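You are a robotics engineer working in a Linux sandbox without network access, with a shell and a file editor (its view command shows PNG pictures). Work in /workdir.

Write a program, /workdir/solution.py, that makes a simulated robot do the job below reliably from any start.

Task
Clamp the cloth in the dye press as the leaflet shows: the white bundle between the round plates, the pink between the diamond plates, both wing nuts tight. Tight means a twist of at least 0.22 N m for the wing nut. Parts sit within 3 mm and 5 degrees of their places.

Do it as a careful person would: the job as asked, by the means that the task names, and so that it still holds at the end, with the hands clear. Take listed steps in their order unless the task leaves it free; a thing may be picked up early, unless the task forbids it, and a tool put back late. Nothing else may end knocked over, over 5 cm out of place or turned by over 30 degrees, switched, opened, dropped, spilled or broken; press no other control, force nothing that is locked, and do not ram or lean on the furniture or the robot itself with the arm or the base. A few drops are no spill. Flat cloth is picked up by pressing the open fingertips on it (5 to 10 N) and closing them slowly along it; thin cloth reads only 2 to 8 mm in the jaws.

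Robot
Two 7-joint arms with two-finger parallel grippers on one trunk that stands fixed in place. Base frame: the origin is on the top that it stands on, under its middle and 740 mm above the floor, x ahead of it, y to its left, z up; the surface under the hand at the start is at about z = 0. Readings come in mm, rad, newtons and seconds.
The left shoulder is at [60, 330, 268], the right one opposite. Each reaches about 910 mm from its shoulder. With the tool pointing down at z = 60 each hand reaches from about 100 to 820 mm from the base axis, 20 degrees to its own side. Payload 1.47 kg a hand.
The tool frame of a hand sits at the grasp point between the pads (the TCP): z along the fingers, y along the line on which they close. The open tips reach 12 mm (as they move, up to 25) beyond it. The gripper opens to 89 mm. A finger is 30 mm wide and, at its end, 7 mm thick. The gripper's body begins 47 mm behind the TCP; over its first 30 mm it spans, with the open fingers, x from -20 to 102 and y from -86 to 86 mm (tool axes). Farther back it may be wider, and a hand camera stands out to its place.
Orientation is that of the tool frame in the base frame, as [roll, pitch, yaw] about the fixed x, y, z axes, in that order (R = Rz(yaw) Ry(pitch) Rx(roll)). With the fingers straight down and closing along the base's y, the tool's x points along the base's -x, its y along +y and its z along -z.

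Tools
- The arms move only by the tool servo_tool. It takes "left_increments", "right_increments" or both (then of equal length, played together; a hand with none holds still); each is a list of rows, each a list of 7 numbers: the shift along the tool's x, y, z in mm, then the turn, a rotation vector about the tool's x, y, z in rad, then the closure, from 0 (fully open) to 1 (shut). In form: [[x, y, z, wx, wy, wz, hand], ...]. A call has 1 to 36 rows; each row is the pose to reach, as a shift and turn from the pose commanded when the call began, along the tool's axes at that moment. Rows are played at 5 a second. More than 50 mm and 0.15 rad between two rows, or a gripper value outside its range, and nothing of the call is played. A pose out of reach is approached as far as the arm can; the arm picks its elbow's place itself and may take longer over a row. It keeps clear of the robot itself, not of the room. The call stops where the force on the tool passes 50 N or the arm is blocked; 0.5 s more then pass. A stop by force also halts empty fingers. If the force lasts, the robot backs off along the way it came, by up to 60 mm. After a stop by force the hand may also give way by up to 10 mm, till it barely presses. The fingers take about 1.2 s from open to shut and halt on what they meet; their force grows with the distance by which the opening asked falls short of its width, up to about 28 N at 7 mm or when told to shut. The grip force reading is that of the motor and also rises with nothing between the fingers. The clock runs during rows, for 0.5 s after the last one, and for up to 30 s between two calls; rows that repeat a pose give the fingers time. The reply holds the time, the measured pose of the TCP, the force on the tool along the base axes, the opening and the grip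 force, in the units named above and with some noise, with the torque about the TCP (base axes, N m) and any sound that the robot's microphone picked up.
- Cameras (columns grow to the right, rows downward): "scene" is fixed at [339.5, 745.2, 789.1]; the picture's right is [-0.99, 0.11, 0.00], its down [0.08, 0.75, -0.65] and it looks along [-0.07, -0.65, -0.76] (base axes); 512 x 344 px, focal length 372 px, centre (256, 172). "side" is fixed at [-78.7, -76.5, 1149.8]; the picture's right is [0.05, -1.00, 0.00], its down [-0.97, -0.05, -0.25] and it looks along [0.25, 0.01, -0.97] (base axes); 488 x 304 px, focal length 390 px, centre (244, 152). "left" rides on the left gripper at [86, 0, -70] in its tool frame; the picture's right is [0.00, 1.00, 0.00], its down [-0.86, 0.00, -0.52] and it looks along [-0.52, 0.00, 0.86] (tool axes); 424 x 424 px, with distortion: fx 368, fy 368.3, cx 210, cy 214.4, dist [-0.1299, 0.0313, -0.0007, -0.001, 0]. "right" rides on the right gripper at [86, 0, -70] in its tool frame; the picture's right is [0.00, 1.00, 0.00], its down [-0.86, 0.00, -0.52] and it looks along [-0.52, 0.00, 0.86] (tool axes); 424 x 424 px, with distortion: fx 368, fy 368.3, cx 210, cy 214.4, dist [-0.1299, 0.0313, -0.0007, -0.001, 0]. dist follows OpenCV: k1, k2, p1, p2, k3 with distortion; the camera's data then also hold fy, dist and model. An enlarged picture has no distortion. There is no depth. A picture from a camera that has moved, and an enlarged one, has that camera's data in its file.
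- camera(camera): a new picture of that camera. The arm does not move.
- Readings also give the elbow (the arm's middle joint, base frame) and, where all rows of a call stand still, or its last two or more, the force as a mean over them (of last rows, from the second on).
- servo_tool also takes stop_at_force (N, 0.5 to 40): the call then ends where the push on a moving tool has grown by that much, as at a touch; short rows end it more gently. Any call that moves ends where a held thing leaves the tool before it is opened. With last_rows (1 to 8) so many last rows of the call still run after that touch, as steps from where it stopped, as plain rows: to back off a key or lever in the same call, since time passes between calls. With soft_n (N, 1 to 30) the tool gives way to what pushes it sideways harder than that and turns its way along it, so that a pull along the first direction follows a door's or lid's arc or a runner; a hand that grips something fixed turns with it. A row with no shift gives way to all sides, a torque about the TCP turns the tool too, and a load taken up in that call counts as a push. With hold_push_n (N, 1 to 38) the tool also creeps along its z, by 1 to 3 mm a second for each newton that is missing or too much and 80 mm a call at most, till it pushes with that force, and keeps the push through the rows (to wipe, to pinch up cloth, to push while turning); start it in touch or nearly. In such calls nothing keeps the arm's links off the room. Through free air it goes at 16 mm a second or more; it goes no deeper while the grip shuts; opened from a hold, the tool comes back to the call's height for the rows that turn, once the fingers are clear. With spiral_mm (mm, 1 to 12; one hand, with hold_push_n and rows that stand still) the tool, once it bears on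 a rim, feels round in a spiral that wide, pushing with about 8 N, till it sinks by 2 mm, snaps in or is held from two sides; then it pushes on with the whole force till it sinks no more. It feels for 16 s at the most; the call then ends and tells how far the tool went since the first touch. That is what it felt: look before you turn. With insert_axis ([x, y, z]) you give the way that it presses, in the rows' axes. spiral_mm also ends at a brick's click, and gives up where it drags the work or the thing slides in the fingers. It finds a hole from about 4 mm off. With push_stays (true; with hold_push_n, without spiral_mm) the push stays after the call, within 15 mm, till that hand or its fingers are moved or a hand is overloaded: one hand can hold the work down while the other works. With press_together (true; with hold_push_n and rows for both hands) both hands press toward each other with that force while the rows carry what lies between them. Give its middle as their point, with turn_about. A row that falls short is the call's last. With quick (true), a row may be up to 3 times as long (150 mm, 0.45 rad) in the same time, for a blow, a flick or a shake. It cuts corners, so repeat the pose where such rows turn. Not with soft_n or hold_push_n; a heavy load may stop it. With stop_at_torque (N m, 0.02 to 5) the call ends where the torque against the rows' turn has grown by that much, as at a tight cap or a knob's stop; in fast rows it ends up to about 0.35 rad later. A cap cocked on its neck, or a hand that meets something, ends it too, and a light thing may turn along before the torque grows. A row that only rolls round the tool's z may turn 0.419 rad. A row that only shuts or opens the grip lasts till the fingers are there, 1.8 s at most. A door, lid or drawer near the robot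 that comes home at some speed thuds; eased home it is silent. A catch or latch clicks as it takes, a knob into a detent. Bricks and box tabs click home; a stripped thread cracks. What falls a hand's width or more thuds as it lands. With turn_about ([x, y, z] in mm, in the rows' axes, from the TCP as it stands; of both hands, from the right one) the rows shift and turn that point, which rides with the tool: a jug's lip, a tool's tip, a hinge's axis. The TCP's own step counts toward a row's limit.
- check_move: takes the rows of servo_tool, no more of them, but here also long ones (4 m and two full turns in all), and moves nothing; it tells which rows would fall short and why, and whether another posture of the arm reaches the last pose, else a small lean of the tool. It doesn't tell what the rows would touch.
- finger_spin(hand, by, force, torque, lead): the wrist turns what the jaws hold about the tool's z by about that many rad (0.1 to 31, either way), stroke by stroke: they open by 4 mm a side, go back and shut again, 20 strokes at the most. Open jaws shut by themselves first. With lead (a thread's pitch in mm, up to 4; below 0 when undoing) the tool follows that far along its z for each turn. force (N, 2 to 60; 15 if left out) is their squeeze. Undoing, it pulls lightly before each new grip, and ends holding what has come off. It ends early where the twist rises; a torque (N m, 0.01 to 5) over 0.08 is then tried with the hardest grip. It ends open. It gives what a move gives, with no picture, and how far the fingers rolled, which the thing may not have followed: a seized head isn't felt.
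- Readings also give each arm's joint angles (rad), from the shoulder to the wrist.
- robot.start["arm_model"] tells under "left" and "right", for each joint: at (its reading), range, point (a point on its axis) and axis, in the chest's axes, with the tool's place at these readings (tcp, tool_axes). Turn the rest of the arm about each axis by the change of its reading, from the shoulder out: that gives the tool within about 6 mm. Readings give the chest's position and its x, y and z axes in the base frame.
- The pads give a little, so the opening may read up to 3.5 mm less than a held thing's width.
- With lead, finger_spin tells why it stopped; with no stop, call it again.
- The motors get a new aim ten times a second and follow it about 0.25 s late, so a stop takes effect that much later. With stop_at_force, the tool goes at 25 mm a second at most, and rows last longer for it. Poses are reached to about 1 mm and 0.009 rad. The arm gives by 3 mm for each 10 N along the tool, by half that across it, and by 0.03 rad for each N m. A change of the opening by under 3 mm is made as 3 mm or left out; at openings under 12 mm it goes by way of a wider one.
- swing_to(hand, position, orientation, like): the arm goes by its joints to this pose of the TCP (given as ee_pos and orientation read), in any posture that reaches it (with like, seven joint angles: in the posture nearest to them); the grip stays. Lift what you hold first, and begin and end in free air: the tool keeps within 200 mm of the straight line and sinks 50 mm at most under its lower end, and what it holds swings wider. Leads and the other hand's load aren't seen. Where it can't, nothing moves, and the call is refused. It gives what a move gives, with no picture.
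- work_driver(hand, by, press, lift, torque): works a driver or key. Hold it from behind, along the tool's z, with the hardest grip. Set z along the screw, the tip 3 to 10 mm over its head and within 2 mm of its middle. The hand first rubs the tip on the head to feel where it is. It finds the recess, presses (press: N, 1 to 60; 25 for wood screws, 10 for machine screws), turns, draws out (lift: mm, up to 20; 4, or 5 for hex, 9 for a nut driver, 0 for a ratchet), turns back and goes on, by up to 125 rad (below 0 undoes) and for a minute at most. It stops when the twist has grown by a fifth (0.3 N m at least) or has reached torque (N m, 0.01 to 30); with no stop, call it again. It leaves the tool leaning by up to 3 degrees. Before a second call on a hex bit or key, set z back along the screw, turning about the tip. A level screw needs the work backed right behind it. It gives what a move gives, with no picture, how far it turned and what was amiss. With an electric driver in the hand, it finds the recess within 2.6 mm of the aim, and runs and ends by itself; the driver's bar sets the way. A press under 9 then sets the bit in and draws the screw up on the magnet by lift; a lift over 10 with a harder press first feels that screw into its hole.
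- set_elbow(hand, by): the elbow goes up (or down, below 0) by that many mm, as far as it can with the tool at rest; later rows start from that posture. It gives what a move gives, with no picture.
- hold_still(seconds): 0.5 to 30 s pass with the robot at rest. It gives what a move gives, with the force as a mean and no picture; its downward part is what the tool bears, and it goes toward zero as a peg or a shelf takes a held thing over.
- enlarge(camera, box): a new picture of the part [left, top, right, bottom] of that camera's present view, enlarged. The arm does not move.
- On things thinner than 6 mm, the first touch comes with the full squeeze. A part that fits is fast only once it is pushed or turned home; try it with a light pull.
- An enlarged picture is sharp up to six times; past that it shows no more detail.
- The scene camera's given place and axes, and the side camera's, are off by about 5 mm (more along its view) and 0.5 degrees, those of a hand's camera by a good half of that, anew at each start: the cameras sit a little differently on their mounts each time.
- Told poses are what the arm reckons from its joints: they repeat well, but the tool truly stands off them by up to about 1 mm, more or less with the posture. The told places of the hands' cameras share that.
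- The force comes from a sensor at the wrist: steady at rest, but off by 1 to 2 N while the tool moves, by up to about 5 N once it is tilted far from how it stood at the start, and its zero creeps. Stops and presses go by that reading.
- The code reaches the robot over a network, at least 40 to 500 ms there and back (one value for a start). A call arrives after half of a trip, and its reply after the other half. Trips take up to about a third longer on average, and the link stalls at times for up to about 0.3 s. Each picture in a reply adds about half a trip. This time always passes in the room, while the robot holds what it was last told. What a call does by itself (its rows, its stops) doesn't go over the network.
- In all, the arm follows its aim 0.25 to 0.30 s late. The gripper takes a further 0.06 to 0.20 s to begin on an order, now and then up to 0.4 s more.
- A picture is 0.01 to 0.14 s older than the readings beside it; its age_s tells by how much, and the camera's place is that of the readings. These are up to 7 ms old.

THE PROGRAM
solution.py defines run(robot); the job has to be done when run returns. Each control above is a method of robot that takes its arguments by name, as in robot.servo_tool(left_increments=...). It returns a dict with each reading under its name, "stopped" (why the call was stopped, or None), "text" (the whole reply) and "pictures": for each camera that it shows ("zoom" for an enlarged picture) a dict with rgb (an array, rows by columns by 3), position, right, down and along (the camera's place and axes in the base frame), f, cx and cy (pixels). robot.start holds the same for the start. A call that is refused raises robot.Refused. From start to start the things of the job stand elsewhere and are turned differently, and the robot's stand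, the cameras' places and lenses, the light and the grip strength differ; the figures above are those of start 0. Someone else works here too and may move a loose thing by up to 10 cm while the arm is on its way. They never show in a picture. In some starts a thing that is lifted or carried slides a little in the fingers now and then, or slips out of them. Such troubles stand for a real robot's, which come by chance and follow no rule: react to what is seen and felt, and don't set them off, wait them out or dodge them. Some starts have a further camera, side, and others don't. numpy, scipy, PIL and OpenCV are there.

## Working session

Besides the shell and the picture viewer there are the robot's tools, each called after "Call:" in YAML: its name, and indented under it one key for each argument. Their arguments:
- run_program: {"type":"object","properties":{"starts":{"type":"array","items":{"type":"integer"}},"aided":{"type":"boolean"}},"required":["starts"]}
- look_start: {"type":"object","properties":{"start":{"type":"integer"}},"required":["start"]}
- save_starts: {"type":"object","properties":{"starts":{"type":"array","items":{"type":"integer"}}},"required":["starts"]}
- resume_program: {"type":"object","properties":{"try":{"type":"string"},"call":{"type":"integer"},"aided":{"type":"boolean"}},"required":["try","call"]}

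Start 0 reads:
clock: 0.0
left_ee_pos: [432.4, 165.3, 268.2]
left_orientation: [3.141, 0.0, -3.141]
left_ft_force: [0.0, 0.0, 0.0]
left_moment: [0.0, 0.0, 0.0]
left_finger_gap: 88.8
left_finger_force: 0.0
left_joint angles: [0.684, -0.241, -0.244, 2.169, -0.061, 1.206, -2.672]
left_elbow: [52.0, 353.0, 565.0]
right_ee_pos: [385.4, -256.6, 320.1]
right_orientation: [3.142, 0.0, 3.14]
right_ft_force: [0.0, 0.0, 0.0]
right_moment: [0.0, 0.0, 0.0]
right_finger_gap: 88.8
right_finger_force: 0.0
right_joint angles: [1.279, -0.752, -0.733, 2.213, -0.476, 1.541, -2.428]
right_elbow: [44.0, -505.0, 509.1]
chest position: [0.0, -0.1, 268.0]
chest axes: [[1.0, -0.0004, 0.0], [0.0004, 1.0, 0.0], [0.0, 0.0, 1.0]]
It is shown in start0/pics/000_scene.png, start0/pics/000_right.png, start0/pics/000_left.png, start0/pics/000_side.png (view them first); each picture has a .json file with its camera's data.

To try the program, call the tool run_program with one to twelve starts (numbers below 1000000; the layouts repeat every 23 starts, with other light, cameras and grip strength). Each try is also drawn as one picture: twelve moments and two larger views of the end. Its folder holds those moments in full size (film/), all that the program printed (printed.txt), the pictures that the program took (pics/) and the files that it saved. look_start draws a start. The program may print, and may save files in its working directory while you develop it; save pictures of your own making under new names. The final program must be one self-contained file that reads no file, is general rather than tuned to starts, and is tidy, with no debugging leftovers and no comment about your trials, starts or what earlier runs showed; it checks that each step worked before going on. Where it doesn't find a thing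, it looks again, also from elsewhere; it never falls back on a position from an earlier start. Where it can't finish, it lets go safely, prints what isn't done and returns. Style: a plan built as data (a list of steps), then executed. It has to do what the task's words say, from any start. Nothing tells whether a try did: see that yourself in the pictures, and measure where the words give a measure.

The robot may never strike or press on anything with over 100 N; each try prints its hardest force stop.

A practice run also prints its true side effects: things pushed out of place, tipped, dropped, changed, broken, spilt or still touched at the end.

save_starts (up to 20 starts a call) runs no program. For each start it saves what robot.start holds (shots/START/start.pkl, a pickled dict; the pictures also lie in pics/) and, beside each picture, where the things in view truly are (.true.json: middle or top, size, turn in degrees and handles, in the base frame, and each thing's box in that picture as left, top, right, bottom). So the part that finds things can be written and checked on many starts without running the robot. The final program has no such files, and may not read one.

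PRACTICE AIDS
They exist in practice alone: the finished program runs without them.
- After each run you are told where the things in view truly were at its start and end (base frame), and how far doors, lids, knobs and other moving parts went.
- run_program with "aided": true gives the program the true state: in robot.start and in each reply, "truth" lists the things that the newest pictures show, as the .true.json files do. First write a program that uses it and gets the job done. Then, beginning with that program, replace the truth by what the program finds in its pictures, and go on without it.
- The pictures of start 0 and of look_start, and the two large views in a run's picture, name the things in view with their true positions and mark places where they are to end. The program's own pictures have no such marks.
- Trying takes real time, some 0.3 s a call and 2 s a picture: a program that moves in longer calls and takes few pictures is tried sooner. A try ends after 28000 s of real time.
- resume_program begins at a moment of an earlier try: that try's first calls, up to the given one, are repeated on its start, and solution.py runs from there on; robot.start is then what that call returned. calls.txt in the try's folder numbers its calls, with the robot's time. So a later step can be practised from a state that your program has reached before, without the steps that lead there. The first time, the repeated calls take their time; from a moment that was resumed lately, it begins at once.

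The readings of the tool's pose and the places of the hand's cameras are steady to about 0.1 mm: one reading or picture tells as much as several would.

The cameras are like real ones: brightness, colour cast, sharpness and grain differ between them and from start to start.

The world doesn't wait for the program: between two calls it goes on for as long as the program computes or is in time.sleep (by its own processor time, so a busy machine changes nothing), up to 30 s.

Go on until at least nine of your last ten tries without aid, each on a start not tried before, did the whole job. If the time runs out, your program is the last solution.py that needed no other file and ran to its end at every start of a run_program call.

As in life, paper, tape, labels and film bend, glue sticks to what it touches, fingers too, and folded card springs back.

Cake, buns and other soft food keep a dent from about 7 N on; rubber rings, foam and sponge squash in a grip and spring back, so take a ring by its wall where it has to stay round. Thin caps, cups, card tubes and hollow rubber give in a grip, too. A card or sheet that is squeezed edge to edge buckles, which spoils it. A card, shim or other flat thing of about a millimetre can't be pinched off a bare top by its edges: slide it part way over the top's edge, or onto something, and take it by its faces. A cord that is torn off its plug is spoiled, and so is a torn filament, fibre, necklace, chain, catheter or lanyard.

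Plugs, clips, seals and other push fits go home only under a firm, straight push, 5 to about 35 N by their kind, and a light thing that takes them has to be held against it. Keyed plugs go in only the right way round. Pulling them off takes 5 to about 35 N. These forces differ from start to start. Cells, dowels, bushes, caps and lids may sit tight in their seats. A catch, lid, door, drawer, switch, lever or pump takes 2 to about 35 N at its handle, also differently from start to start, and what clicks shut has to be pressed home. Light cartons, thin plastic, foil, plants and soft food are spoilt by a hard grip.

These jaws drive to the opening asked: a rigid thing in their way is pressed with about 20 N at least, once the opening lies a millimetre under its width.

```bash
cd /workdir && ls -laR . | head -50 && cat start0/pics/*.json; nproc; free -g; python3 -c "import cv2, scipy, numpy; print(cv2.__version__, scipy.__version__, numpy.__version__)"; python3 --version
```

```text
.:
total 16
drwxr-xr-x  4 agent agent 4096 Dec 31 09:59 .
drwxr-xr-x 22 root  root  4096 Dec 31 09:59 ..
drwxr-xr-x  2 agent agent 4096 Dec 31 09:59 pics
drwxr-xr-x  3 agent agent 4096 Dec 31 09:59 start0

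./pics:
total 8
drwxr-xr-x 2 agent agent 4096 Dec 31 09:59 .
drwxr-xr-x 4 agent agent 4096 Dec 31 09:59 ..

./start0:
total 12
drwxr-xr-x 3 agent agent 4096 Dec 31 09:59 .
drwxr-xr-x 4 agent agent 4096 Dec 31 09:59 ..
drwxr-xr-x 2 agent agent 4096 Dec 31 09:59 pics

./start0/pics:
total 960
drwxr-xr-x 2 agent agent   4096 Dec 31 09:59 .
drwxr-xr-x 3 agent agent   4096 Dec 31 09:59 ..
-rw-r--r-- 1 agent agent    272 Jan  1  1970 000_left.json
-rw-r--r-- 1 agent agent 222745 Jan  1  1970 000_left.png
-rw-r--r-- 1 agent agent    274 Jan  1  1970 000_right.json
-rw-r--r-- 1 agent agent 238703 Jan  1  1970 000_right.png
-rw-r--r-- 1 agent agent    194 Jan  1  1970 000_scene.json
-rw-r--r-- 1 agent agent 258972 Jan  1  1970 000_scene.png
-rw-r--r-- 1 agent agent    196 Jan  1  1970 000_side.json
-rw-r--r-- 1 agent agent 229341 Jan  1  1970 000_side.png
{"position": [347.2, 166.4, 337.9], "right": [0.0006, 1.0, -0.0008], "down": [0.8553, -0.0001, 0.5181], "along": [0.5181, -0.001, -0.8553], "f": 368.0, "cx": 210.0, "cy": 214.4, "fy": 368.3, "dist": [-0.1299, 0.0313, -0.0007, -0.001, 0], "model": "radial", "age_s": 0.048}{"position": [298.8, -257.2, 389.6], "right": [0.0019, 1.0, -0.0008], "down": [0.8554, -0.0012, 0.5178], "along": [0.5178, -0.0016, -0.8554], "f": 368.0, "cx": 210.0, "cy": 214.4, "fy": 368.3, "dist": [-0.1299, 0.0313, -0.0007, -0.001, 0], "model": "radial", "age_s": 0.031}{"position": [339.5, 745.2, 789.1], "right": [-0.994, 0.1093, 0.0], "down": [0.0827, 0.7523, -0.6537], "along": [-0.0714, -0.6497, -0.7568], "f": 371.9, "cx": 256.0, "cy": 172.0, "age_s": 0.056}{"position": [-78.7, -76.5, 1149.8], "right": [0.0525, -0.9986, 0.0], "down": [-0.9671, -0.0508, -0.2495], "along": [0.2491, 0.0131, -0.9684], "f": 389.9, "cx": 244.0, "cy": 152.0, "age_s": 0.052}2
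               total        used        free      shared  buff/cache   available
Mem:               3           0           3           0           0           3
Swap:              0           0           0
4.12.0 1.16.1 2.3.5
Python 3.13.15
```

View /workdir/start0/pics/000_scene.png

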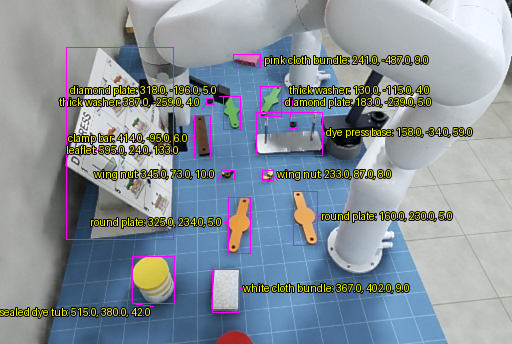

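View /workdir/start0/pics/000_right.png

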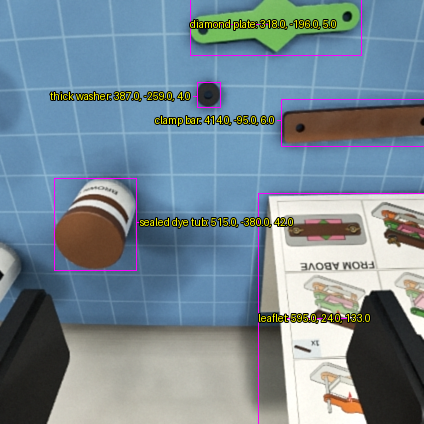

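View /workdir/start0/pics/000_left.png

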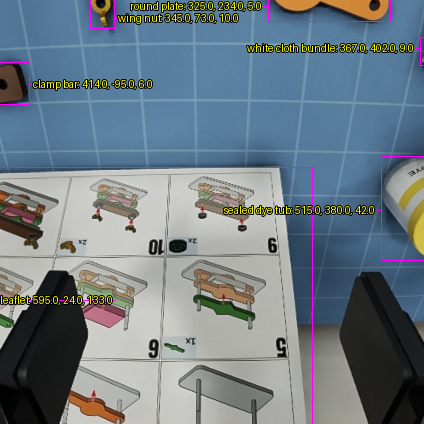

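View /workdir/start0/pics/000_side.png

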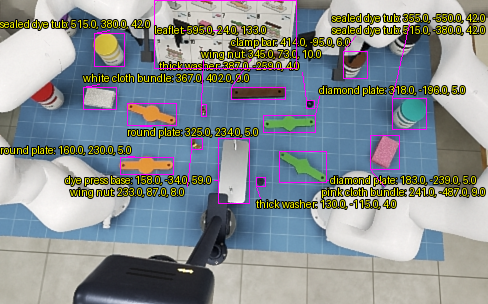

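Call:
save_starts:
  starts: [0,1,2,3,4,5,6,7,8,9,10,11,12,13,14,15,16,17,18,19]

```text
shots/0: start.pkl, pics/000_scene.true.json, pics/000_right.true.json, pics/000_left.true.json, pics/000_side.true.json
shots/1: start.pkl, pics/000_scene.true.json, pics/000_right.true.json, pics/000_left.true.json, pics/000_side.true.json
shots/2: start.pkl, pics/000_scene.true.json, pics/000_right.true.json, pics/000_left.true.json, pics/000_side.true.json
shots/3: start.pkl, pics/000_scene.true.json, pics/000_right.true.json, pics/000_left.true.json, pics/000_side.true.json
shots/4: start.pkl, pics/000_scene.true.json, pics/000_right.true.json, pics/000_left.true.json, pics/000_side.true.json
shots/5: start.pkl, pics/000_scene.true.json, pics/000_right.true.json, pics/000_left.true.json, pics/000_side.true.json
shots/6: start.pkl, pics/000_scene.true.json, pics/000_right.true.json, pics/000_left.true.json, pics/000_side.true.json
shots/7: start.pkl, pics/000_scene.true.json, pics/000_right.true.json, pics/000_left.true.json, pics/000_side.true.json
shots/8: start.pkl, pics/000_scene.true.json, pics/000_right.true.json, pics/000_left.true.json, pics/000_side.true.json
shots/9: start.pkl, pics/000_scene.true.json, pics/000_right.true.json, pics/000_left.true.json, pics/000_side.true.json
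shots/10: start.pkl, pics/000_scene.true.json, pics/000_right.true.json, pics/000_left.true.json, pics/000_side.true.json
shots/11: start.pkl, pics/000_scene.true.json, pics/000_right.true.json, pics/000_left.true.json, pics/000_side.true.json
shots/12: start.pkl, pics/000_scene.true.json, pics/000_right.true.json, pics/000_left.true.json, pics/000_side.true.json
shots/13: start.pkl, pics/000_scene.true.json, pics/000_right.true.json, pics/000_left.true.json, pics/000_side.true.json
shots/14: start.pkl, pics/000_scene.true.json, pics/000_right.true.json, pics/000_left.true.json, pics/000_side.true.json
shots/15: start.pkl, pics/000_scene.true.json, pics/000_right.true.json, pics/000_left.true.json, pics/000_side.true.json
shots/16: start.pkl, pics/000_scene.true.json, pics/000_right.true.json, pics/000_left.true.json, pics/000_side.true.json
shots/17: start.pkl, pics/000_scene.true.json, pics/000_right.true.json, pics/000_left.true.json, pics/000_side.true.json
shots/18: start.pkl, pics/000_scene.true.json, pics/000_right.true.json, pics/000_left.true.json, pics/000_side.true.json
shots/19: start.pkl, pics/000_scene.true.json, pics/000_right.true.json, pics/000_left.true.json, pics/000_side.true.json
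```

```bash
cd /workdir && ls -R shots | head -40; cat shots/0/pics/*scene*.true.json
```

```text
shots:
0
1
10
11
12
13
14
15
16
17
18
19
2
3
4
5
6
7
8
9

shots/0:
pics
start.pkl

shots/0/pics:
000_left.json
000_left.png
000_left.true.json
000_right.json
000_right.png
000_right.true.json
000_scene.json
000_scene.png
000_scene.true.json
000_side.json
000_side.png
000_side.true.json

{"time_s": 0.0, "things": [{"name": "dye press base", "centre": [158.0, -34.0, 59.0], "size": [190.0, 80.0, 118.0], "yaw": -1.0, "tilt": 0, "foot_top_z": [0.0, 118.0], "box": [256, 112, 322, 155]}, {"name": "round plate", "centre": [160.0, 230.0, 5.0], "size": [158.0, 52.0, 9.0], "yaw": -86.0, "tilt": 0, "foot_top_z": [0.0, 9.0], "box": [293, 191, 317, 245]}, {"name": "white cloth bundle", "centre": [367.0, 402.0, 9.0], "size": [88.0, 54.0, 18.0], "yaw": 84.0, "tilt": 0, "foot_top_z": [0.0, 18.0], "box": [212, 269, 239, 312]}, {"name": "round plate", "centre": [325.0, 234.0, 5.0], "size": [158.0, 52.0, 9.0], "yaw": -106.0, "tilt": 0, "foot_top_z": [0.0, 9.0], "box": [228, 197, 250, 253]}, {"name": "diamond plate", "centre": [183.0, -239.0, 5.0], "size": [158.0, 54.0, 9.0], "yaw": -118.0, "tilt": 0, "foot_top_z": [0.0, 9.0], "box": [260, 86, 281, 116]}, {"name": "pink cloth bundle", "centre": [241.0, -487.0, 9.0], "size": [88.0, 54.0, 18.0], "yaw": 155.0, "tilt": 0, "foot_top_z": [0.0, 18.0], "box": [233, 54, 260, 67]}, {"name": "diamond plate", "centre": [318.0, -196.0, 5.0], "size": [158.0, 54.0, 9.0], "yaw": -84.0, "tilt": 0, "foot_top_z": [0.0, 9.0], "box": [223, 96, 240, 129]}, {"name": "clamp bar", "centre": [414.0, -95.0, 6.0], "size": [170.0, 32.0, 12.0], "yaw": 95.0, "tilt": 0, "foot_top_z": [0.0, 12.0], "box": [194, 115, 210, 157]}, {"name": "thick washer", "centre": [387.0, -259.0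, 4.0], "size": [24.0, 24.0, 8.0], "yaw": -83.0, "tilt": 0, "foot_top_z": [0.0, 8.0], "box": [206, 98, 213, 104]}, {"name": "thick washer", "centre": [130.0, -115.0, 4.0], "size": [24.0, 24.0, 8.0], "yaw": 117.0, "tilt": 0, "foot_top_z": [0.0, 8.0], "box": [289, 121, 297, 128]}, {"name": "wing nut", "centre": [345.0, 73.0, 10.0], "size": [39.0, 16.0, 20.0], "yaw": 13.0, "tilt": 0, "foot_top_z": [0.0, 20.0], "box": [221, 170, 234, 179]}, {"name": "wing nut", "centre": [233.0, 87.0, 8.0], "size": [39.0, 16.0, 20.0], "yaw": 45.0, "tilt": 90, "foot_top_z": [0.0, 16.0], "box": [262, 170, 273, 180]}, {"name": "leaflet", "centre": [595.0, 24.0, 133.0], "size": [420.0, 193.0, 265.0], "yaw": -89.0, "tilt": 0, "foot_top_z": [0.0, 265.0], "box": [66, 47, 173, 239]}, {"name": "sealed dye tub", "centre": [515.0, 380.0, 42.0], "size": [72.0, 72.0, 84.0], "yaw": -101.0, "tilt": 0, "foot_top_z": [0.0, 84.0], "box": [132, 256, 174, 303]}, {"name": "sealed dye tub", "centre": [515.0, -380.0, 42.0], "size": [72.0, 72.0, 84.0], "yaw": -74.0, "tilt": 0, "foot_top_z": [0.0, 84.0]}, {"name": "sealed dye tub", "centre": [355.0, -550.0, 42.0], "size": [72.0, 72.0, 84.0], "yaw": -83.0, "tilt": 0, "foot_top_z": [0.0, 84.0]}]}
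```

Call:
save_starts:
  starts: [20,21,22,23,24,25,26,27,28,29,30,31,32,33,34,35,36,37,38,39]

```text
shots/20: start.pkl, pics/000_scene.true.json, pics/000_right.true.json, pics/000_left.true.json, pics/000_side.true.json
shots/21: start.pkl, pics/000_scene.true.json, pics/000_right.true.json, pics/000_left.true.json, pics/000_side.true.json
shots/22: start.pkl, pics/000_scene.true.json, pics/000_right.true.json, pics/000_left.true.json, pics/000_side.true.json
shots/23: start.pkl, pics/000_scene.true.json, pics/000_right.true.json, pics/000_left.true.json, pics/000_side.true.json
shots/24: start.pkl, pics/000_scene.true.json, pics/000_right.true.json, pics/000_left.true.json, pics/000_side.true.json
shots/25: start.pkl, pics/000_scene.true.json, pics/000_right.true.json, pics/000_left.true.json, pics/000_side.true.json
shots/26: start.pkl, pics/000_scene.true.json, pics/000_right.true.json, pics/000_left.true.json, pics/000_side.true.json
shots/27: start.pkl, pics/000_scene.true.json, pics/000_right.true.json, pics/000_left.true.json, pics/000_side.true.json
shots/28: start.pkl, pics/000_scene.true.json, pics/000_right.true.json, pics/000_left.true.json, pics/000_side.true.json
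shots/29: start.pkl, pics/000_scene.true.json, pics/000_right.true.json, pics/000_left.true.json, pics/000_side.true.json
shots/30: start.pkl, pics/000_scene.true.json, pics/000_right.true.json, pics/000_left.true.json, pics/000_side.true.json
shots/31: start.pkl, pics/000_scene.true.json, pics/000_right.true.json, pics/000_left.true.json, pics/000_side.true.json
shots/32: start.pkl, pics/000_scene.true.json, pics/000_right.true.json, pics/000_left.true.json, pics/000_side.true.json
shots/33: start.pkl, pics/000_scene.true.json, pics/000_right.true.json, pics/000_left.true.json, pics/000_side.true.json
shots/34: start.pkl, pics/000_scene.true.json, pics/000_right.true.json, pics/000_left.true.json, pics/000_side.true.json
shots/35: start.pkl, pics/000_scene.true.json, pics/000_right.true.json, pics/000_left.true.json, pics/000_side.true.json
shots/36: start.pkl, pics/000_scene.true.json, pics/000_right.true.json, pics/000_left.true.json, pics/000_side.true.json
shots/37: start.pkl, pics/000_scene.true.json, pics/000_right.true.json, pics/000_left.true.json, pics/000_side.true.json
shots/38: start.pkl, pics/000_scene.true.json, pics/000_right.true.json, pics/000_left.true.json, pics/000_side.true.json
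shots/39: start.pkl, pics/000_scene.true.json, pics/000_right.true.json, pics/000_left.true.json, pics/000_side.true.json
```

```bash
cd /workdir && cat > dump.py <<'E'
import json,glob,pickle,sys
for s in range(0,25):
    d={}
    for f in glob.glob(f'shots/{s}/pics/*.true.json'):
        for t in json.load(open(f))['things']:
            d[(t['name'],tuple(t['centre']))]=t
    st=pickle.load(open(f'shots/{s}/start.pkl','rb'))
    print('==',s,list(st['pictures']),st['left_ee_pos'],st['right_ee_pos'],st['chest position'])
    print('  '+'; '.join(f"{k[0][:9]} {[int(c) for c in k[1]]} y{int(t['yaw'])}"+(f" T{t['tilt']}" if t['tilt'] else '') for k,t in sorted(d.items())))
print(st.keys())
E
python3 dump.py
```

```text
== 0 ['scene', 'right', 'left', 'side'] [432.4, 165.3, 268.2] [385.4, -256.6, 320.1] [0.0, -0.1, 268.0]
  clamp bar [414, -95, 6] y95; diamond p [183, -239, 5] y-118; diamond p [318, -196, 5] y-84; dye press [158, -34, 59] y-1; leaflet [595, 24, 133] y-89; pink clot [241, -487, 9] y155; round pla [160, 230, 5] y-86; round pla [325, 234, 5] y-106; sealed dy [355, -550, 42] y-83; sealed dy [515, -380, 42] y-74; sealed dy [515, 380, 42] y-101; thick was [130, -115, 4] y117; thick was [387, -259, 4] y-83; white clo [367, 402, 9] y84; wing nut [233, 87, 8] y45 T90; wing nut [345, 73, 10] y13
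== 1 ['scene', 'right', 'left', 'side'] [368.6, 132.6, 322.4] [369.5, -131.1, 342.1] [0.1, 0.1, 267.9]
  clamp bar [383, 40, 6] y-80; diamond p [188, -251, 5] y-63; diamond p [344, -219, 5] y-88; dye press [219, 7, 59] y-96; leaflet [601, 65, 133] y-94; pink clot [162, -420, 9] y30; round pla [111, 118, 5] y-93; round pla [218, 233, 5] y-86; sealed dy [515, -380, 42] y-74; sealed dy [515, 380, 42] y-101; thick was [118, -45, 4] y-116; thick was [436, -118, 4] y-41; white clo [346, 341, 9] y-129; wing nut [308, 134, 10] y22; wing nut [330, -92, 8] y62 T90
== 2 ['scene', 'right', 'left', 'side'] [360.2, 290.8, 319.6] [390.2, -28.7, 319.4] [-0.1, 0.0, 268.0]
  clamp bar [421, -87, 6] y-77; diamond p [131, -121, 5] y-65; diamond p [282, -157, 5] y-70; dye press [209, 91, 59] y-82; leaflet [598, 116, 133] y-87; pink clot [325, -336, 9] y-146; round pla [183, 356, 5] y-76; round pla [420, 269, 5] y105; sealed dy [515, -280, 42] y-74; sealed dy [515, 480, 42] y-101; thick was [74, 110, 4] y-70; thick was [438, 105, 4] y-66; white clo [368, 468, 9] y-15; wing nut [313, 19, 8] y-70 T90; wing nut [349, 102, 8] y-2 T90
== 3 ['scene', 'right', 'left', 'side'] [356.8, 160.5, 355.9] [371.2, -125.0, 385.1] [-0.1, 0.2, 268.3]
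  clamp bar [419, 207, 6] y-100; diamond p [164, -208, 5] y-100; diamond p [393, -135, 5] y-90; dye press [216, 1, 59] y-98; leaflet [597, -5, 133] y-94; pink clot [386, -432, 9] y90; round pla [222, 221, 5] y-89; round pla [295, 215, 5] y-90; sealed dy [515, 380, 42] y-101; thick was [123, 249, 4] y106; thick was [431, 88, 4] y-28; white clo [380, 350, 9] y179; wing nut [337, -19, 10] y26; wing nut [347, 99, 8] y-21 T90
== 4 ['scene', 'right', 'left', 'side'] [368.2, 132.4, 324.9] [371.0, -124.2, 336.8] [-0.1, -0.2, 268.1]
  clamp bar [369, 6, 6] y-92; diamond p [202, -237, 5] y-104; diamond p [307, -234, 5] y-100; dye press [173, -23, 59] y-146; leaflet [566, 51, 133] y-104; pink clot [242, -395, 9] y134; round pla [204, 212, 5] y-89; round pla [354, 189, 5] y-70; sealed dy [515, -380, 42] y-74; sealed dy [515, 380, 42] y-101; thick was [85, 130, 4] y-155; thick was [350, -119, 4] y74; white clo [294, 321, 9] y178; wing nut [310, -72, 10] y3; wing nut [310, 14, 8] y158 T90
== 5 ['scene', 'right', 'left', 'side'] [347.0, 181.4, 341.3] [376.3, -108.8, 359.5] [0.0, -0.1, 268.1]
  clamp bar [105, 110, 6] y-84; diamond p [90, -130, 5] y-110; diamond p [333, -217, 5] y-69; dye press [227, 0, 59] y-90; leaflet [519, -99, 133] y-85; pink clot [338, -399, 9] y135; round pla [215, 209, 5] y-99; round pla [365, 221, 5] y-123; sealed dy [515, -380, 42] y-74; sealed dy [515, 380, 42] y-101; thick was [322, 91, 4] y-17; thick was [370, 106, 4] y6; white clo [277, 397, 9] y-133; wing nut [335, -17, 8] y116 T90; wing nut [354, 41, 10] y10
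== 6 ['scene', 'right', 'left', 'side'] [382.6, 83.3, 367.4] [406.2, -334.9, 307.7] [0.0, -0.1, 268.0]
  clamp bar [-31, -160, 6] y-107; diamond p [158, -249, 5] y-91; diamond p [320, -246, 5] y-91; dye press [186, -50, 59] y-91; leaflet [534, -2, 133] y-87; pink clot [148, -442, 9] y9; round pla [150, 144, 5] y-92; round pla [307, 116, 5] y-77; sealed dy [305, -600, 42] y-83; sealed dy [465, -430, 42] y-74; sealed dy [555, -600, 42] y-65; thick was [37, 126, 4] y169; thick was [274, -99, 4] y-42; white clo [326, 354, 9] y161; wing nut [264, -24, 10] y-6; wing nut [328, -51, 8] y108 T90
== 7 ['scene', 'right', 'left', 'side'] [402.8, 513.9, 329.4] [463.1, 1.6, 294.5] [0.1, 0.1, 268.0]
  clamp bar [410, -8, 6] y87; diamond p [127, -24, 5] y-81; diamond p [280, -3, 5] y-79; dye press [222, 207, 59] y94; leaflet [588, 153, 133] y-94; pink clot [185, -190, 9] y169; round pla [198, 415, 5] y-102; round pla [321, 420, 5] y-90; sealed dy [355, 750, 42] y-110; sealed dy [515, -180, 42] y-74; sealed dy [515, 580, 42] y-101; thick was [406, 212, 4] y118; thick was [446, 348, 4] y-84; white clo [352, 595, 9] y-89; wing nut [300, 284, 8] y100 T90; wing nut [312, 123, 10] y13
== 8 ['scene', 'right', 'left', 'side'] [408.8, 311.1, 399.5] [381.5, -88.6, 378.7] [-0.0, -0.2, 268.1]
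  clamp bar [335, -140, 6] y80; diamond p [106, -154, 5] y-82; diamond p [232, -177, 5] y-102; dye press [156, 68, 59] y-72; leaflet [526, -31, 133] y-95; pink clot [302, -352, 9] y-91; round pla [165, 287, 5] y-93; round pla [295, 268, 5] y-102; sealed dy [465, -330, 42] y-74; sealed dy [465, 430, 42] y-101; thick was [267, 69, 4] y24; thick was [340, 74, 4] y-33; white clo [162, 437, 9] y-38; wing nut [271, 29, 10] y4; wing nut [311, 131, 10] y9
== 9 ['scene', 'right', 'left', 'side'] [431.4, 169.3, 273.5] [417.6, -199.5, 268.9] [-0.0, -0.1, 267.9]
  clamp bar [405, 3, 6] y-75; diamond p [117, -191, 5] y-98; diamond p [232, -227, 5] y-80; dye press [145, 10, 59] y114; leaflet [597, -95, 133] y-87; pink clot [262, -448, 9] y-89; round pla [173, 233, 5] y-97; round pla [408, 191, 5] y-59; sealed dy [355, -550, 42] y-83; sealed dy [515, -380, 42] y-74; sealed dy [515, 380, 42] y-101; thick was [395, -134, 4] y-97; thick was [442, -193, 4] y-97; white clo [353, 421, 9] y-74; wing nut [253, 83, 8] y-95 T90; wing nut [277, -58, 10] y28
== 10 ['scene', 'right', 'left', 'side'] [462.5, 14.2, 267.6] [344.8, -474.6, 352.4] [-0.0, -0.1, 268.0]
  clamp bar [407, -345, 6] y117; diamond p [171, -348, 5] y-70; diamond p [284, -401, 5] y-95; dye press [178, -147, 59] y-176; leaflet [589, -173, 133] y-87; pink clot [183, -499, 9] y-52; round pla [144, 14, 5] y-67; round pla [269, 7, 5] y-72; sealed dy [355, -750, 42] y-83; sealed dy [515, -580, 42] y-74; sealed dy [515, 180, 42] y-101; thick was [311, -109, 4] y68; thick was [391, 55, 4] y28; white clo [208, 204, 9] y23; wing nut [315, -183, 8] y144 T90; wing nut [397, -203, 10] y16
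== 11 ['scene', 'right', 'left', 'side'] [412.9, 210.0, 297.1] [375.4, -111.3, 296.0] [0.0, -0.0, 268.1]
  clamp bar [420, 165, 6] y96; diamond p [138, -120, 5] y-128; diamond p [300, -133, 5] y-95; dye press [159, 69, 59] y7; leaflet [583, 44, 133] y-94; pink clot [248, -334, 9] y162; round pla [173, 260, 5] y-68; round pla [287, 304, 5] y-97; sealed dy [355, -450, 42] y-83; sealed dy [515, -280, 42] y-74; sealed dy [515, 480, 42] y-101; thick was [367, -99, 4] y74; thick was [388, 336, 4] y-54; white clo [262, 434, 9] y-177; wing nut [329, 110, 10] y22; wing nut [370, 7, 10] y22
== 12 ['scene', 'right', 'left', 'side'] [362.2, 150.0, 351.5] [342.0, -190.5, 368.2] [0.0, -0.1, 268.0]
  clamp bar [377, 18, 6] y-92; diamond p [189, -221, 5] y-119; diamond p [330, -209, 5] y-100; dye press [211, -13, 59] y-75; leaflet [564, 89, 133] y-104; pink clot [376, -397, 9] y-125; round pla [214, 189, 5] y-91; round pla [334, 205, 5] y-104; sealed dy [515, -380, 42] y-74; sealed dy [515, 380, 42] y-101; thick was [51, 137, 4] y173; thick was [82, -35, 4] y44; white clo [353, 354, 9] y104; wing nut [314, 18, 10] y19; wing nut [316, -50, 10] y20
== 13 ['scene', 'right', 'left', 'side'] [416.0, 334.5, 278.5] [540.4, -46.7, 262.7] [0.1, 0.1, 268.1]
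  clamp bar [366, -55, 6] y82; diamond p [86, -173, 5] y-115; diamond p [226, -172, 5] y-94; dye press [173, 36, 59] y-80; leaflet [545, 2, 133] y-89; pink clot [217, -322, 9] y-105; round pla [158, 265, 5] y-85; round pla [265, 269, 5] y-103; sealed dy [305, 600, 42] y-110; sealed dy [465, -330, 42] y-74; sealed dy [465, 430, 42] y-101; thick was [51, 130, 4] y-70; thick was [83, 81, 4] y-8; white clo [158, 514, 9] y30; wing nut [292, -19, 10] y-22; wing nut [318, 101, 10] y-30
== 14 ['scene', 'right', 'left', 'side'] [409.1, 216.2, 305.0] [357.4, -162.0, 354.2] [0.2, 0.1, 268.0]
  clamp bar [396, 30, 6] y-88; diamond p [111, -134, 5] y-68; diamond p [369, -207, 5] y-87; dye press [223, 7, 59] y-89; leaflet [603, -14, 133] y-91; pink clot [194, -418, 9] y112; round pla [195, 230, 5] y-107; round pla [344, 223, 5] y-72; sealed dy [355, 550, 42] y-110; sealed dy [515, -380, 42] y-74; sealed dy [515, 380, 42] y-101; thick was [51, 113, 4] y50; thick was [117, -4, 4] y-70; white clo [296, 387, 9] y-79; wing nut [302, -23, 10] y-3; wing nut [332, -96, 10] y-1
== 15 ['scene', 'right', 'left', 'side'] [451.5, 301.1, 261.1] [460.3, -46.3, 342.9] [-0.0, -0.1, 268.1]
  clamp bar [370, 100, 6] y-90; diamond p [150, -130, 5] y-117; diamond p [373, -118, 5] y-115; dye press [187, 77, 59] y86; leaflet [618, 74, 133] y-90; pink clot [199, -312, 9] y-57; round pla [181, 309, 5] y68; round pla [314, 283, 5] y-100; sealed dy [515, -280, 42] y-74; sealed dy [515, 480, 42] y-101; sealed dy [605, 650, 42] y-92; thick was [436, 95, 4] y-9; thick was [474, 245, 4] y133; white clo [194, 503, 9] y-90; wing nut [294, 0, 10] y-4; wing nut [300, 111, 8] y-1 T90
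== 16 ['scene', 'right', 'left', 'side'] [351.6, 173.2, 330.0] [428.0, -175.4, 267.5] [0.1, -0.0, 268.0]
  clamp bar [413, -114, 6] y-108; diamond p [168, -213, 5] y-82; diamond p [315, -177, 5] y-87; dye press [170, -14, 59] y-61; leaflet [600, 58, 133] y-94; pink clot [252, -348, 9] y-90; round pla [224, 232, 5] y-88; round pla [295, 215, 5] y-90; sealed dy [355, -550, 42] y-83; sealed dy [515, -380, 42] y-74; sealed dy [515, 380, 42] y-101; thick was [25, 197, 4] y-81; thick was [360, 107, 4] y154; white clo [264, 400, 9] y-41; wing nut [304, -38, 8] y-163 T90; wing nut [322, 40, 10] y-19
== 17 ['scene', 'right', 'left', 'side'] [404.4, 225.2, 313.6] [436.0, -155.7, 253.5] [-0.1, -0.1, 268.0]
  clamp bar [399, -31, 6] y-81; diamond p [203, -206, 5] y81; diamond p [322, -253, 5] y-72; dye press [170, -7, 59] y-89; leaflet [579, -66, 133] y-86; pink clot [268, -421, 9] y-103; round pla [211, 191, 5] y-90; round pla [326, 232, 5] y-99; sealed dy [355, 550, 42] y-110; sealed dy [515, -380, 42] y-74; sealed dy [515, 380, 42] y-101; thick was [16, 223, 4] y-145; thick was [437, 163, 4] y-100; white clo [268, 429, 9] y59; wing nut [298, 102, 8] y-82 T90; wing nut [309, -9, 10] y-22
== 18 ['scene', 'right', 'left', 'side'] [386.3, -64.1, 345.4] [390.6, -461.6, 325.0] [-0.2, 0.0, 267.9]
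  clamp bar [430, 18, 6] y86; diamond p [214, -320, 5] y-84; diamond p [312, -353, 5] y-90; dye press [94, -163, 59] y74; leaflet [578, -184, 133] y-90; pink clot [280, -508, 9] y-51; round pla [172, 45, 5] y-80; round pla [346, 126, 5] y-102; sealed dy [355, -650, 42] y-83; sealed dy [515, -480, 42] y-74; sealed dy [605, -650, 42] y-65; thick was [304, -183, 4] y167; thick was [339, -120, 4] y48; white clo [236, 228, 9] y-68; wing nut [225, -180, 8] y128 T90; wing nut [283, -64, 10] y40
== 19 ['scene', 'right', 'left', 'side'] [390.0, -30.6, 298.6] [398.0, -526.8, 296.7] [0.0, 0.0, 268.0]
  clamp bar [89, -179, 6] y108; diamond p [176, -439, 5] y-77; diamond p [289, -421, 5] y-108; dye press [234, -192, 59] y-88; leaflet [527, -288, 133] y-88; pink clot [128, -588, 9] y-91; round pla [178, 13, 5] y-85; round pla [255, 24, 5] y-92; sealed dy [355, -750, 42] y-83; sealed dy [515, -580, 42] y-74; sealed dy [515, 180, 42] y-101; thick was [318, -45, 4] y85; thick was [350, -263, 4] y157; white clo [241, 200, 9] y-119; wing nut [335, -313, 10] y5; wing nut [356, -131, 10] y16
== 20 ['scene', 'right', 'left', 'side'] [349.2, 303.6, 376.5] [388.4, -49.4, 339.7] [-0.1, -0.0, 267.9]
  clamp bar [374, 85, 6] y-84; diamond p [89, -117, 5] y-99; diamond p [245, -127, 5] y-85; dye press [189, 87, 59] y-99; leaflet [587, 122, 133] y-94; pink clot [344, -207, 9] y-120; round pla [204, 304, 5] y-80; round pla [337, 296, 5] y-98; sealed dy [515, -280, 42] y-74; sealed dy [515, 480, 42] y-101; thick was [388, -51, 4] y-27; thick was [446, 153, 4] y-99; white clo [304, 476, 9] y80; wing nut [298, 168, 10] y-30; wing nut [315, -39, 10] y0
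== 21 ['scene', 'right', 'left', 'side'] [389.4, 42.9, 328.1] [414.5, -348.3, 301.6] [-0.1, -0.1, 268.1]
  clamp bar [416, -221, 6] y90; diamond p [169, -330, 5] y-77; diamond p [300, -328, 5] y-94; dye press [196, -84, 59] y-100; leaflet [562, -109, 133] y-95; pink clot [196, -478, 9] y-89; round pla [154, 126, 5] y-106; round pla [283, 132, 5] y-90; sealed dy [355, -650, 42] y-83; sealed dy [515, -480, 42] y-74; sealed dy [515, 280, 42] y-101; thick was [307, -164, 4] y-78; thick was [381, 68, 4] y-73; white clo [224, 297, 9] y-55; wing nut [318, -57, 10] y-25; wing nut [336, 7, 8] y23 T90
== 22 ['scene', 'right', 'left', 'side'] [372.8, 120.0, 342.0] [465.5, -168.5, 273.3] [-0.3, 0.1, 268.1]
  clamp bar [435, -113, 6] y-75; diamond p [199, -298, 5] y-82; diamond p [302, -331, 5] y-105; dye press [404, 180, 59] y97; leaflet [596, 8, 133] y-92; pink clot [291, -511, 9] y29; round pla [106, 129, 5] y-56; round pla [242, 142, 5] y-106; sealed dy [355, 450, 42] y-110; sealed dy [515, -480, 42] y-74; sealed dy [515, 280, 42] y-101; thick was [139, -60, 4] y82; thick was [279, -207, 4] y154; white clo [284, 301, 9] y81; wing nut [231, -111, 8] y-159 T90; wing nut [316, -62, 8] y-51 T90
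== 23 ['scene', 'right', 'left', 'side'] [448.7, 112.3, 275.6] [389.7, -249.8, 304.6] [0.0, 0.1, 268.1]
  clamp bar [414, -95, 6] y95; diamond p [183, -239, 5] y-118; diamond p [318, -196, 5] y-84; dye press [158, -34, 59] y-1; leaflet [595, 24, 133] y-89; pink clot [241, -487, 9] y155; round pla [160, 230, 5] y-86; round pla [325, 234, 5] y-106; sealed dy [355, -550, 42] y-83; sealed dy [515, -380, 42] y-74; sealed dy [515, 380, 42] y-101; thick was [130, -115, 4] y117; thick was [387, -259, 4] y-83; white clo [367, 402, 9] y84; wing nut [233, 87, 8] y45 T90; wing nut [345, 73, 10] y13
== 24 ['scene', 'right', 'left', 'side'] [375.0, 113.8, 347.2] [370.1, -128.6, 326.6] [0.0, 0.0, 267.9]
  clamp bar [383, 40, 6] y-80; diamond p [188, -251, 5] y-63; diamond p [344, -219, 5] y-88; dye press [219, 7, 59] y-96; leaflet [601, 65, 133] y-94; pink clot [162, -420, 9] y30; round pla [111, 118, 5] y-93; round pla [218, 233, 5] y-86; sealed dy [515, -380, 42] y-74; sealed dy [515, 380, 42] y-101; thick was [118, -45, 4] y-116; thick was [436, -118, 4] y-41; white clo [346, 341, 9] y-129; wing nut [308, 134, 10] y22; wing nut [330, -92, 8] y62 T90
dict_keys(['stopped', 'text', 'clock', 'left_ee_pos', 'left_orientation', 'left_ft_force', 'left_moment', 'left_finger_gap', 'left_finger_force', 'left_joint angles', 'left_elbow', 'right_ee_pos', 'right_orientation', 'right_ft_force', 'right_moment', 'right_finger_gap', 'right_finger_force', 'right_joint angles', 'right_elbow', 'chest position', 'chest axes', 'pictures', 'arm_model'])
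```

```bash
cd /workdir && mkdir -p my && cat > m.py <<'E'
import pickle,numpy as np,cv2,json
def load(s): return pickle.load(open(f'shots/{s}/start.pkl','rb'))
st=load(0)
print(json.dumps(st['arm_model'],default=str))
print(st['text'])
print([ (s,list(load(s)['pictures'])) for s in range(40) if 'side' not in load(s)['pictures']])
for s in range(0,40):
    p=load(s)['pictures']
    print(s,[(k,p[k]['position'],p[k]['along'],p[k]['f'],p[k]['rgb'].shape) for k in ('scene','side') if k in p], p['left']['f'],p['left']['rgb'].shape)
ims=[cv2.resize(load(s)['pictures']['scene']['rgb'],(512,344)) for s in range(12)]
g=np.vstack([np.hstack(ims[i*3:i*3+3]) for i in range(4)])
cv2.imwrite('my/scenes.png',g[...,::-1])
ims=[cv2.resize(load(s)['pictures']['side']['rgb'],(488,304)) for s in range(12)]
g=np.vstack([np.hstack(ims[i*3:i*3+3]) for i in range(4)])
cv2.imwrite('my/sides.png',g[...,::-1])
E
python3 m.py
```

```text
{"left": {"at": [0.68504, -0.24068, -0.2447, 2.16944, -0.06196, 1.20637, -2.67245], "range": [[-3.05433, 3.05433], [-2.02458, 2.05949], [-3.05433, 3.05433], [-0.05236, 3.15905], [-3.05433, 3.05433], [-1.65806, 3.10669], [-3.05433, 3.05433]], "point": [[60.0, 330.0, 0.0], [60.0, 330.0, 0.0], [5.9, 374.2, 284.6], [52.3, 352.7, 296.7], [364.5, 199.9, 247.0], [364.5, 199.9, 247.0], [432.3, 165.5, 150.0]], "axis": [[0.0, 0.0, -1.0], [0.6327, 0.7744, 0.0], [0.1846, -0.1508, -0.9712], [0.4316, 0.9002, -0.0578], [-0.8334, 0.4224, 0.3563], [0.4521, 0.892, 0.0001], [-0.0002, 0.0, 1.0]], "slides": [false, false, false, false, false, false, false], "tcp": [432.3, 165.5, 0.2], "tool_axes": [[-1.0, 0.0, -0.0002], [0.0, 1.0, 0.0], [0.0002, 0.0, -1.0]]}, "right": {"at": [1.2788, -0.75294, -0.73304, 2.21308, -0.4756, 1.5406, -2.42723], "range": [[-3.05433, 3.05433], [-2.02458, 2.05949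], [-3.05433, 3.05433], [-0.05236, 3.15905], [-3.05433, 3.05433], [-1.65806, 3.10669], [-3.05433, 3.05433]], "point": [[60.0, -330.0, 0.0], [60.0, -330.0, 0.0], [2.3, -521.9, 213.8], [44.2, -504.7, 240.5], [327.9, -306.3, 299.0], [327.9, -306.3, 299.0], [385.4, -256.6, 202.0]], "axis": [[0.0, 0.0, 1.0], [-0.9577, 0.2879, 0.0], [-0.1969, -0.6549, 0.7296], [-0.5711, 0.6815, 0.4576], [0.756, 0.6538, -0.0302], [-0.6541, 0.7564, -0.0001], [0.0001, -0.0001, -1.0]], "slides": [false, false, false, false, false, false, false], "tcp": [385.4, -256.6, 52.2], "tool_axes": [[-1.0, 0.0014, -0.0001], [0.0014, 1.0, -0.0001], [0.0001, -0.0001, -1.0]]}}
clock: 0.0
left_ee_pos: [432.4, 165.3, 268.2]
left_orientation: [3.141, 0.0, -3.141]
left_ft_force: [0.0, 0.0, 0.0]
left_moment: [0.0, 0.0, 0.0]
left_finger_gap: 88.8
left_finger_force: 0.0
left_joint angles: [0.684, -0.241, -0.244, 2.169, -0.061, 1.206, -2.672]
left_elbow: [52.0, 353.0, 565.0]
right_ee_pos: [385.4, -256.6, 320.1]
right_orientation: [3.142, 0.0, 3.14]
right_ft_force: [0.0, 0.0, 0.0]
right_moment: [0.0, 0.0, 0.0]
right_finger_gap: 88.8
right_finger_force: 0.0
right_joint angles: [1.279, -0.752, -0.733, 2.213, -0.476, 1.541, -2.428]
right_elbow: [44.0, -505.0, 509.1]
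chest position: [0.0, -0.1, 268.0]
chest axes: [[1.0, -0.0004, 0.0], [0.0004, 1.0, 0.0], [0.0, 0.0, 1.0]]
[]
0 [('scene', array([339.5, 745.2, 789.1]), array([-0.0714, -0.6497, -0.7568]), 371.9, (344, 512, 3)), ('side', array([ -78.7,  -76.5, 1149.8]), array([ 0.2491,  0.0131, -0.9684]), 389.9, (304, 488, 3))] 368.0 (424, 424, 3)
1 [('scene', array([181.9, 882.7, 479.7]), array([ 0.1686, -0.905 , -0.3905]), 410.8, (344, 512, 3)), ('side', array([ 185. , -870.4,  681.7]), array([ 0.0964,  0.7797, -0.6186]), 315.4, (304, 488, 3))] 368.0 (424, 424, 3)
2 [('scene', array([-176.5,  569.1,  918.1]), array([ 0.3986, -0.4969, -0.7708]), 472.6, (344, 512, 3)), ('side', array([ 529.5, -951.5,  991.3]), array([-0.2051,  0.6938, -0.6904]), 417.6, (304, 488, 3))] 368.0 (424, 424, 3)
3 [('scene', array([466.6, 723.2, 712.9]), array([-0.2367, -0.696 , -0.6779]), 355.2, (344, 512, 3)), ('side', array([ -50.3,  -39.2, 1114.7]), array([ 0.2831, -0.0075, -0.9591]), 417.6, (304, 488, 3))] 368.0 (424, 424, 3)
4 [('scene', array([-301.5, -361.3,  889.1]), array([ 0.4803,  0.3948, -0.7832]), 429.3, (344, 512, 3)), ('side', array([ 289.6, -647.1,  854.4]), array([-0.0054,  0.5554, -0.8316]), 332.0, (304, 488, 3))] 368.0 (424, 424, 3)
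5 [('scene', array([ 528.7, -765.6,  667. ]), array([-0.3039,  0.724 , -0.6192]), 358.1, (344, 512, 3)), ('side', array([-275. ,  471.1,  877.5]), array([ 0.5042, -0.4878, -0.7126]), 417.6, (304, 488, 3))] 368.0 (424, 424, 3)
6 [('scene', array([339.5, 698.6, 799.4]), array([-0.0978, -0.6608, -0.7442]), 355.7, (344, 512, 3)), ('side', array([-192.1, -580.5,  908.9]), array([ 0.3535,  0.4893, -0.7973]), 316.0, (304, 488, 3))] 368.0 (424, 424, 3)
7 [('scene', array([-276.1, -322.3,  753.5]), array([ 0.5439,  0.5179, -0.6602]), 386.4, (344, 512, 3)), ('side', array([ 221.8, 1029.7,  620.1]), array([ 0.0399, -0.7999, -0.5988]), 338.8, (304, 488, 3))] 368.0 (424, 424, 3)
8 [('scene', array([ 229. , -639.9,  846.6]), array([ 0.0396,  0.5728, -0.8188]), 412.4, (344, 512, 3)), ('side', array([-116.5,  608.5,  898.6]), array([ 0.2688, -0.5381, -0.7989]), 310.5, (304, 488, 3))] 368.0 (424, 424, 3)
9 [('scene', array([ 595.3, -731.2,  735.5]), array([-0.3214,  0.6358, -0.7017]), 428.2, (344, 512, 3)), ('side', array([ -48.7,  -34.5, 1141.2]), array([ 0.276 ,  0.0098, -0.9611]), 417.6, (304, 488, 3))] 368.0 (424, 424, 3)
10 [('scene', array([363.8, 610.3, 605.1]), array([-0.1673, -0.7815, -0.6011]), 373.8, (344, 512, 3)), ('side', array([  60.4, -914.8,  605.1]), array([ 0.1516,  0.783 , -0.6033]), 324.8, (304, 488, 3))] 368.0 (424, 424, 3)
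11 [('scene', array([ 76.1, 740.1, 754.4]), array([ 0.2495, -0.6417, -0.7253]), 388.2, (344, 512, 3)), ('side', array([ 582.4, -548.8,  754.4]), array([-0.3369,  0.6069, -0.7199]), 351.2, (304, 488, 3))] 368.0 (424, 424, 3)
12 [('scene', array([-360.4, -408.8,  912. ]), array([ 0.5899,  0.3872, -0.7086]), 472.6, (344, 512, 3)), ('side', array([552. , 601.7, 833.9]), array([-0.308 , -0.5163, -0.7991]), 338.3, (304, 488, 3))] 368.0 (424, 424, 3)
13 [('scene', array([ 566.8, -622.4,  660.9]), array([-0.3688,  0.6785, -0.6354]), 415.5, (344, 512, 3)), ('side', array([ -95.6,  -67.8, 1066. ]), array([ 0.3321,  0.0895, -0.939 ]), 394.2, (304, 488, 3))] 368.0 (424, 424, 3)
14 [('scene', array([ 600.5, -560.8,  879. ]), array([-0.3676,  0.5211, -0.7703]), 413.6, (344, 512, 3)), ('side', array([  53.6,  116.6, 1147.6]), array([ 0.1723, -0.1076, -0.9792]), 376.2, (304, 488, 3))] 368.0 (424, 424, 3)
15 [('scene', array([ 533.3, -587.6,  750.9]), array([-0.277 ,  0.6444, -0.7127]), 408.0, (344, 512, 3)), ('side', array([-132.8,  185.2, 1414.4]), array([ 0.2909, -0.0571, -0.955 ]), 417.6, (304, 488, 3))] 368.0 (424, 424, 3)
16 [('scene', array([ 334.6, -743.4,  648.7]), array([-0.077 ,  0.7619, -0.6431]), 374.9, (344, 512, 3)), ('side', array([ 95.6, 800.7, 648.8]), array([ 0.2483, -0.7447, -0.6196]), 350.4, (304, 488, 3))] 368.0 (424, 424, 3)
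17 [('scene', array([ 494.4, -770.3,  671.7]), array([-0.2764,  0.7108, -0.6468]), 383.0, (344, 512, 3)), ('side', array([-101.3,   15.8, 1094. ]), array([ 0.3225, -0.0119, -0.9465]), 417.6, (304, 488, 3))] 368.0 (424, 424, 3)
18 [('scene', array([-259.4,  271.7,  879. ]), array([ 0.5148, -0.4574, -0.7251]), 456.3, (344, 512, 3)), ('side', array([381.6, 406.6, 878.4]), array([-0.0617, -0.4726, -0.8791]), 348.7, (304, 488, 3))] 368.0 (424, 424, 3)
19 [('scene', array([269.6, 628.3, 665.8]), array([-0.0901, -0.7758, -0.6245]), 350.9, (344, 512, 3)), ('side', array([-474.1,  602.3,  963.1]), array([ 0.5107, -0.6165, -0.5993]), 417.6, (304, 488, 3))] 368.0 (424, 424, 3)
20 [('scene', array([ 432. ,  960.2, 1117.9]), array([-0.1515, -0.5897, -0.7933]), 472.6, (344, 512, 3)), ('side', array([ -47.3,   45.5, 1061.7]), array([ 0.2931,  0.0611, -0.9541]), 387.5, (304, 488, 3))] 368.0 (424, 424, 3)
21 [('scene', array([-169.9,  364.2,  921.5]), array([ 0.41  , -0.493 , -0.7673]), 472.6, (344, 512, 3)), ('side', array([ 161.8, -675.2,  921.2]), array([ 0.1041,  0.4974, -0.8612]), 316.2, (304, 488, 3))] 368.0 (424, 424, 3)
22 [('scene', array([-322.1, -728.4, 1149. ]), array([ 0.4058,  0.4767, -0.7798]), 472.6, (344, 512, 3)), ('side', array([214.1, 595. , 800.5]), array([ 0.1314, -0.5587, -0.8189]), 414.8, (304, 488, 3))] 368.0 (424, 424, 3)
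23 [('scene', array([212.7, 736.5, 817.9]), array([ 0.0822, -0.6235, -0.7775]), 427.6, (344, 512, 3)), ('side', array([ -15.9, -139.4, 1160.7]), array([ 0.1857,  0.0484, -0.9814]), 396.4, (304, 488, 3))] 368.0 (424, 424, 3)
24 [('scene', array([-281.3, -428.5,  945.5]), array([ 0.465 ,  0.3602, -0.8087]), 404.0, (344, 512, 3)), ('side', array([264.9, 767.2, 725.2]), array([ 0.064 , -0.7405, -0.669 ]), 345.1, (304, 488, 3))] 368.0 (424, 424, 3)
25 [('scene', array([ 274.2, -638.6,  870.4]), array([ 0.0248,  0.5843, -0.8111]), 397.7, (344, 512, 3)), ('side', array([-291. ,  526. ,  870.8]), array([ 0.538 , -0.4826, -0.6912]), 417.6, (304, 488, 3))] 368.0 (424, 424, 3)
26 [('scene', array([ 517. , -839.1,  656. ]), array([-0.2377,  0.7648, -0.5988]), 350.0, (344, 512, 3)), ('side', array([-151.7,  382.5,  961.3]), array([ 0.4442, -0.375 , -0.8137]), 417.6, (304, 488, 3))] 368.0 (424, 424, 3)
27 [('scene', array([122.6, 950.3, 945.1]), array([ 0.166 , -0.6761, -0.7178]), 472.6, (344, 512, 3)), ('side', array([ 614.4, 1193.7, 1187.9]), array([-0.2465, -0.7   , -0.6702]), 417.6, (304, 488, 3))] 368.0 (424, 424, 3)
28 [('scene', array([184.9, 776.6, 752.3]), array([ 0.0774, -0.6923, -0.7174]), 395.7, (344, 512, 3)), ('side', array([ -89.8, -246.9, 1076.3]), array([ 0.3419,  0.2158, -0.9146]), 396.2, (304, 488, 3))] 368.0 (424, 424, 3)
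29 [('scene', array([ -81.4, -567.6,  966.5]), array([ 0.2786,  0.5366, -0.7966]), 461.4, (344, 512, 3)), ('side', array([-411.2,  639. , 1158.7]), array([ 0.4941, -0.4799, -0.7249]), 417.6, (304, 488, 3))] 368.0 (424, 424, 3)
30 [('scene', array([-199.2, -167.1,  916.8]), array([ 0.4539,  0.3475, -0.8205]), 389.1, (344, 512, 3)), ('side', array([293.4, 977.1, 704.2]), array([-0.0448, -0.717 , -0.6956]), 331.9, (304, 488, 3))] 368.0 (424, 424, 3)
31 [('scene', array([ 479.2, -677. ,  722.6]), array([-0.2882,  0.6768, -0.6774]), 346.1, (344, 512, 3)), ('side', array([-92.2, 668.5, 855.2]), array([ 0.263 , -0.6773, -0.6871]), 417.6, (304, 488, 3))] 368.0 (424, 424, 3)
32 [('scene', array([-283.7,  432.6,  924.7]), array([ 0.5682, -0.3653, -0.7373]), 472.6, (344, 512, 3)), ('side', array([ 540.4, -737.3,  763.3]), array([-0.2479,  0.6468, -0.7212]), 345.2, (304, 488, 3))] 368.0 (424, 424, 3)
33 [('scene', array([453.2, 588.4, 602.6]), array([-0.2294, -0.7663, -0.6001]), 383.3, (344, 512, 3)), ('side', array([-344.7,  324. ,  678.8]), array([ 0.6258, -0.5125, -0.5879]), 389.4, (304, 488, 3))] 368.0 (424, 424, 3)
34 [('scene', array([ 254. , -633.5,  784.3]), array([ 0.0044,  0.6033, -0.7975]), 416.9, (344, 512, 3)), ('side', array([ -63.5, -118.2, 1036.5]), array([ 0.3304,  0.154 , -0.9312]), 401.2, (304, 488, 3))] 368.0 (424, 424, 3)
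35 [('scene', array([-477.8, -532.3, 1229.2]), array([ 0.5492,  0.3586, -0.7548]), 472.6, (344, 512, 3)), ('side', array([509.5, 581.8, 876.7]), array([-0.2391, -0.4665, -0.8516]), 381.8, (304, 488, 3))] 368.0 (424, 424, 3)
36 [('scene', array([ 482.7, -532.1,  812.6]), array([-0.2759,  0.56  , -0.7812]), 392.6, (344, 512, 3)), ('side', array([ -86.7,  200.4, 1084.6]), array([ 0.2959, -0.0949, -0.9505]), 320.8, (304, 488, 3))] 368.0 (424, 424, 3)
37 [('scene', array([-110.7, -574.2,  928.6]), array([ 0.2301,  0.5324, -0.8146]), 325.4, (344, 512, 3)), ('side', array([-215.3,  470.3,  928.8]), array([ 0.4253, -0.494 , -0.7584]), 417.6, (304, 488, 3))] 368.0 (424, 424, 3)
38 [('scene', array([ 614.3, -618.5,  655.6]), array([-0.3903,  0.6923, -0.607 ]), 436.1, (344, 512, 3)), ('side', array([-266.4,  -30.8, 1364.5]), array([ 0.3879,  0.0996, -0.9163]), 417.6, (304, 488, 3))] 368.0 (424, 424, 3)
39 [('scene', array([  471.5, -1026.8,   820.5]), array([-0.1869,  0.785 , -0.5907]), 472.6, (344, 512, 3)), ('side', array([-155.5,  535. ,  841.6]), array([ 0.4093, -0.5751, -0.7083]), 417.6, (304, 488, 3))] 368.0 (424, 424, 3)
```

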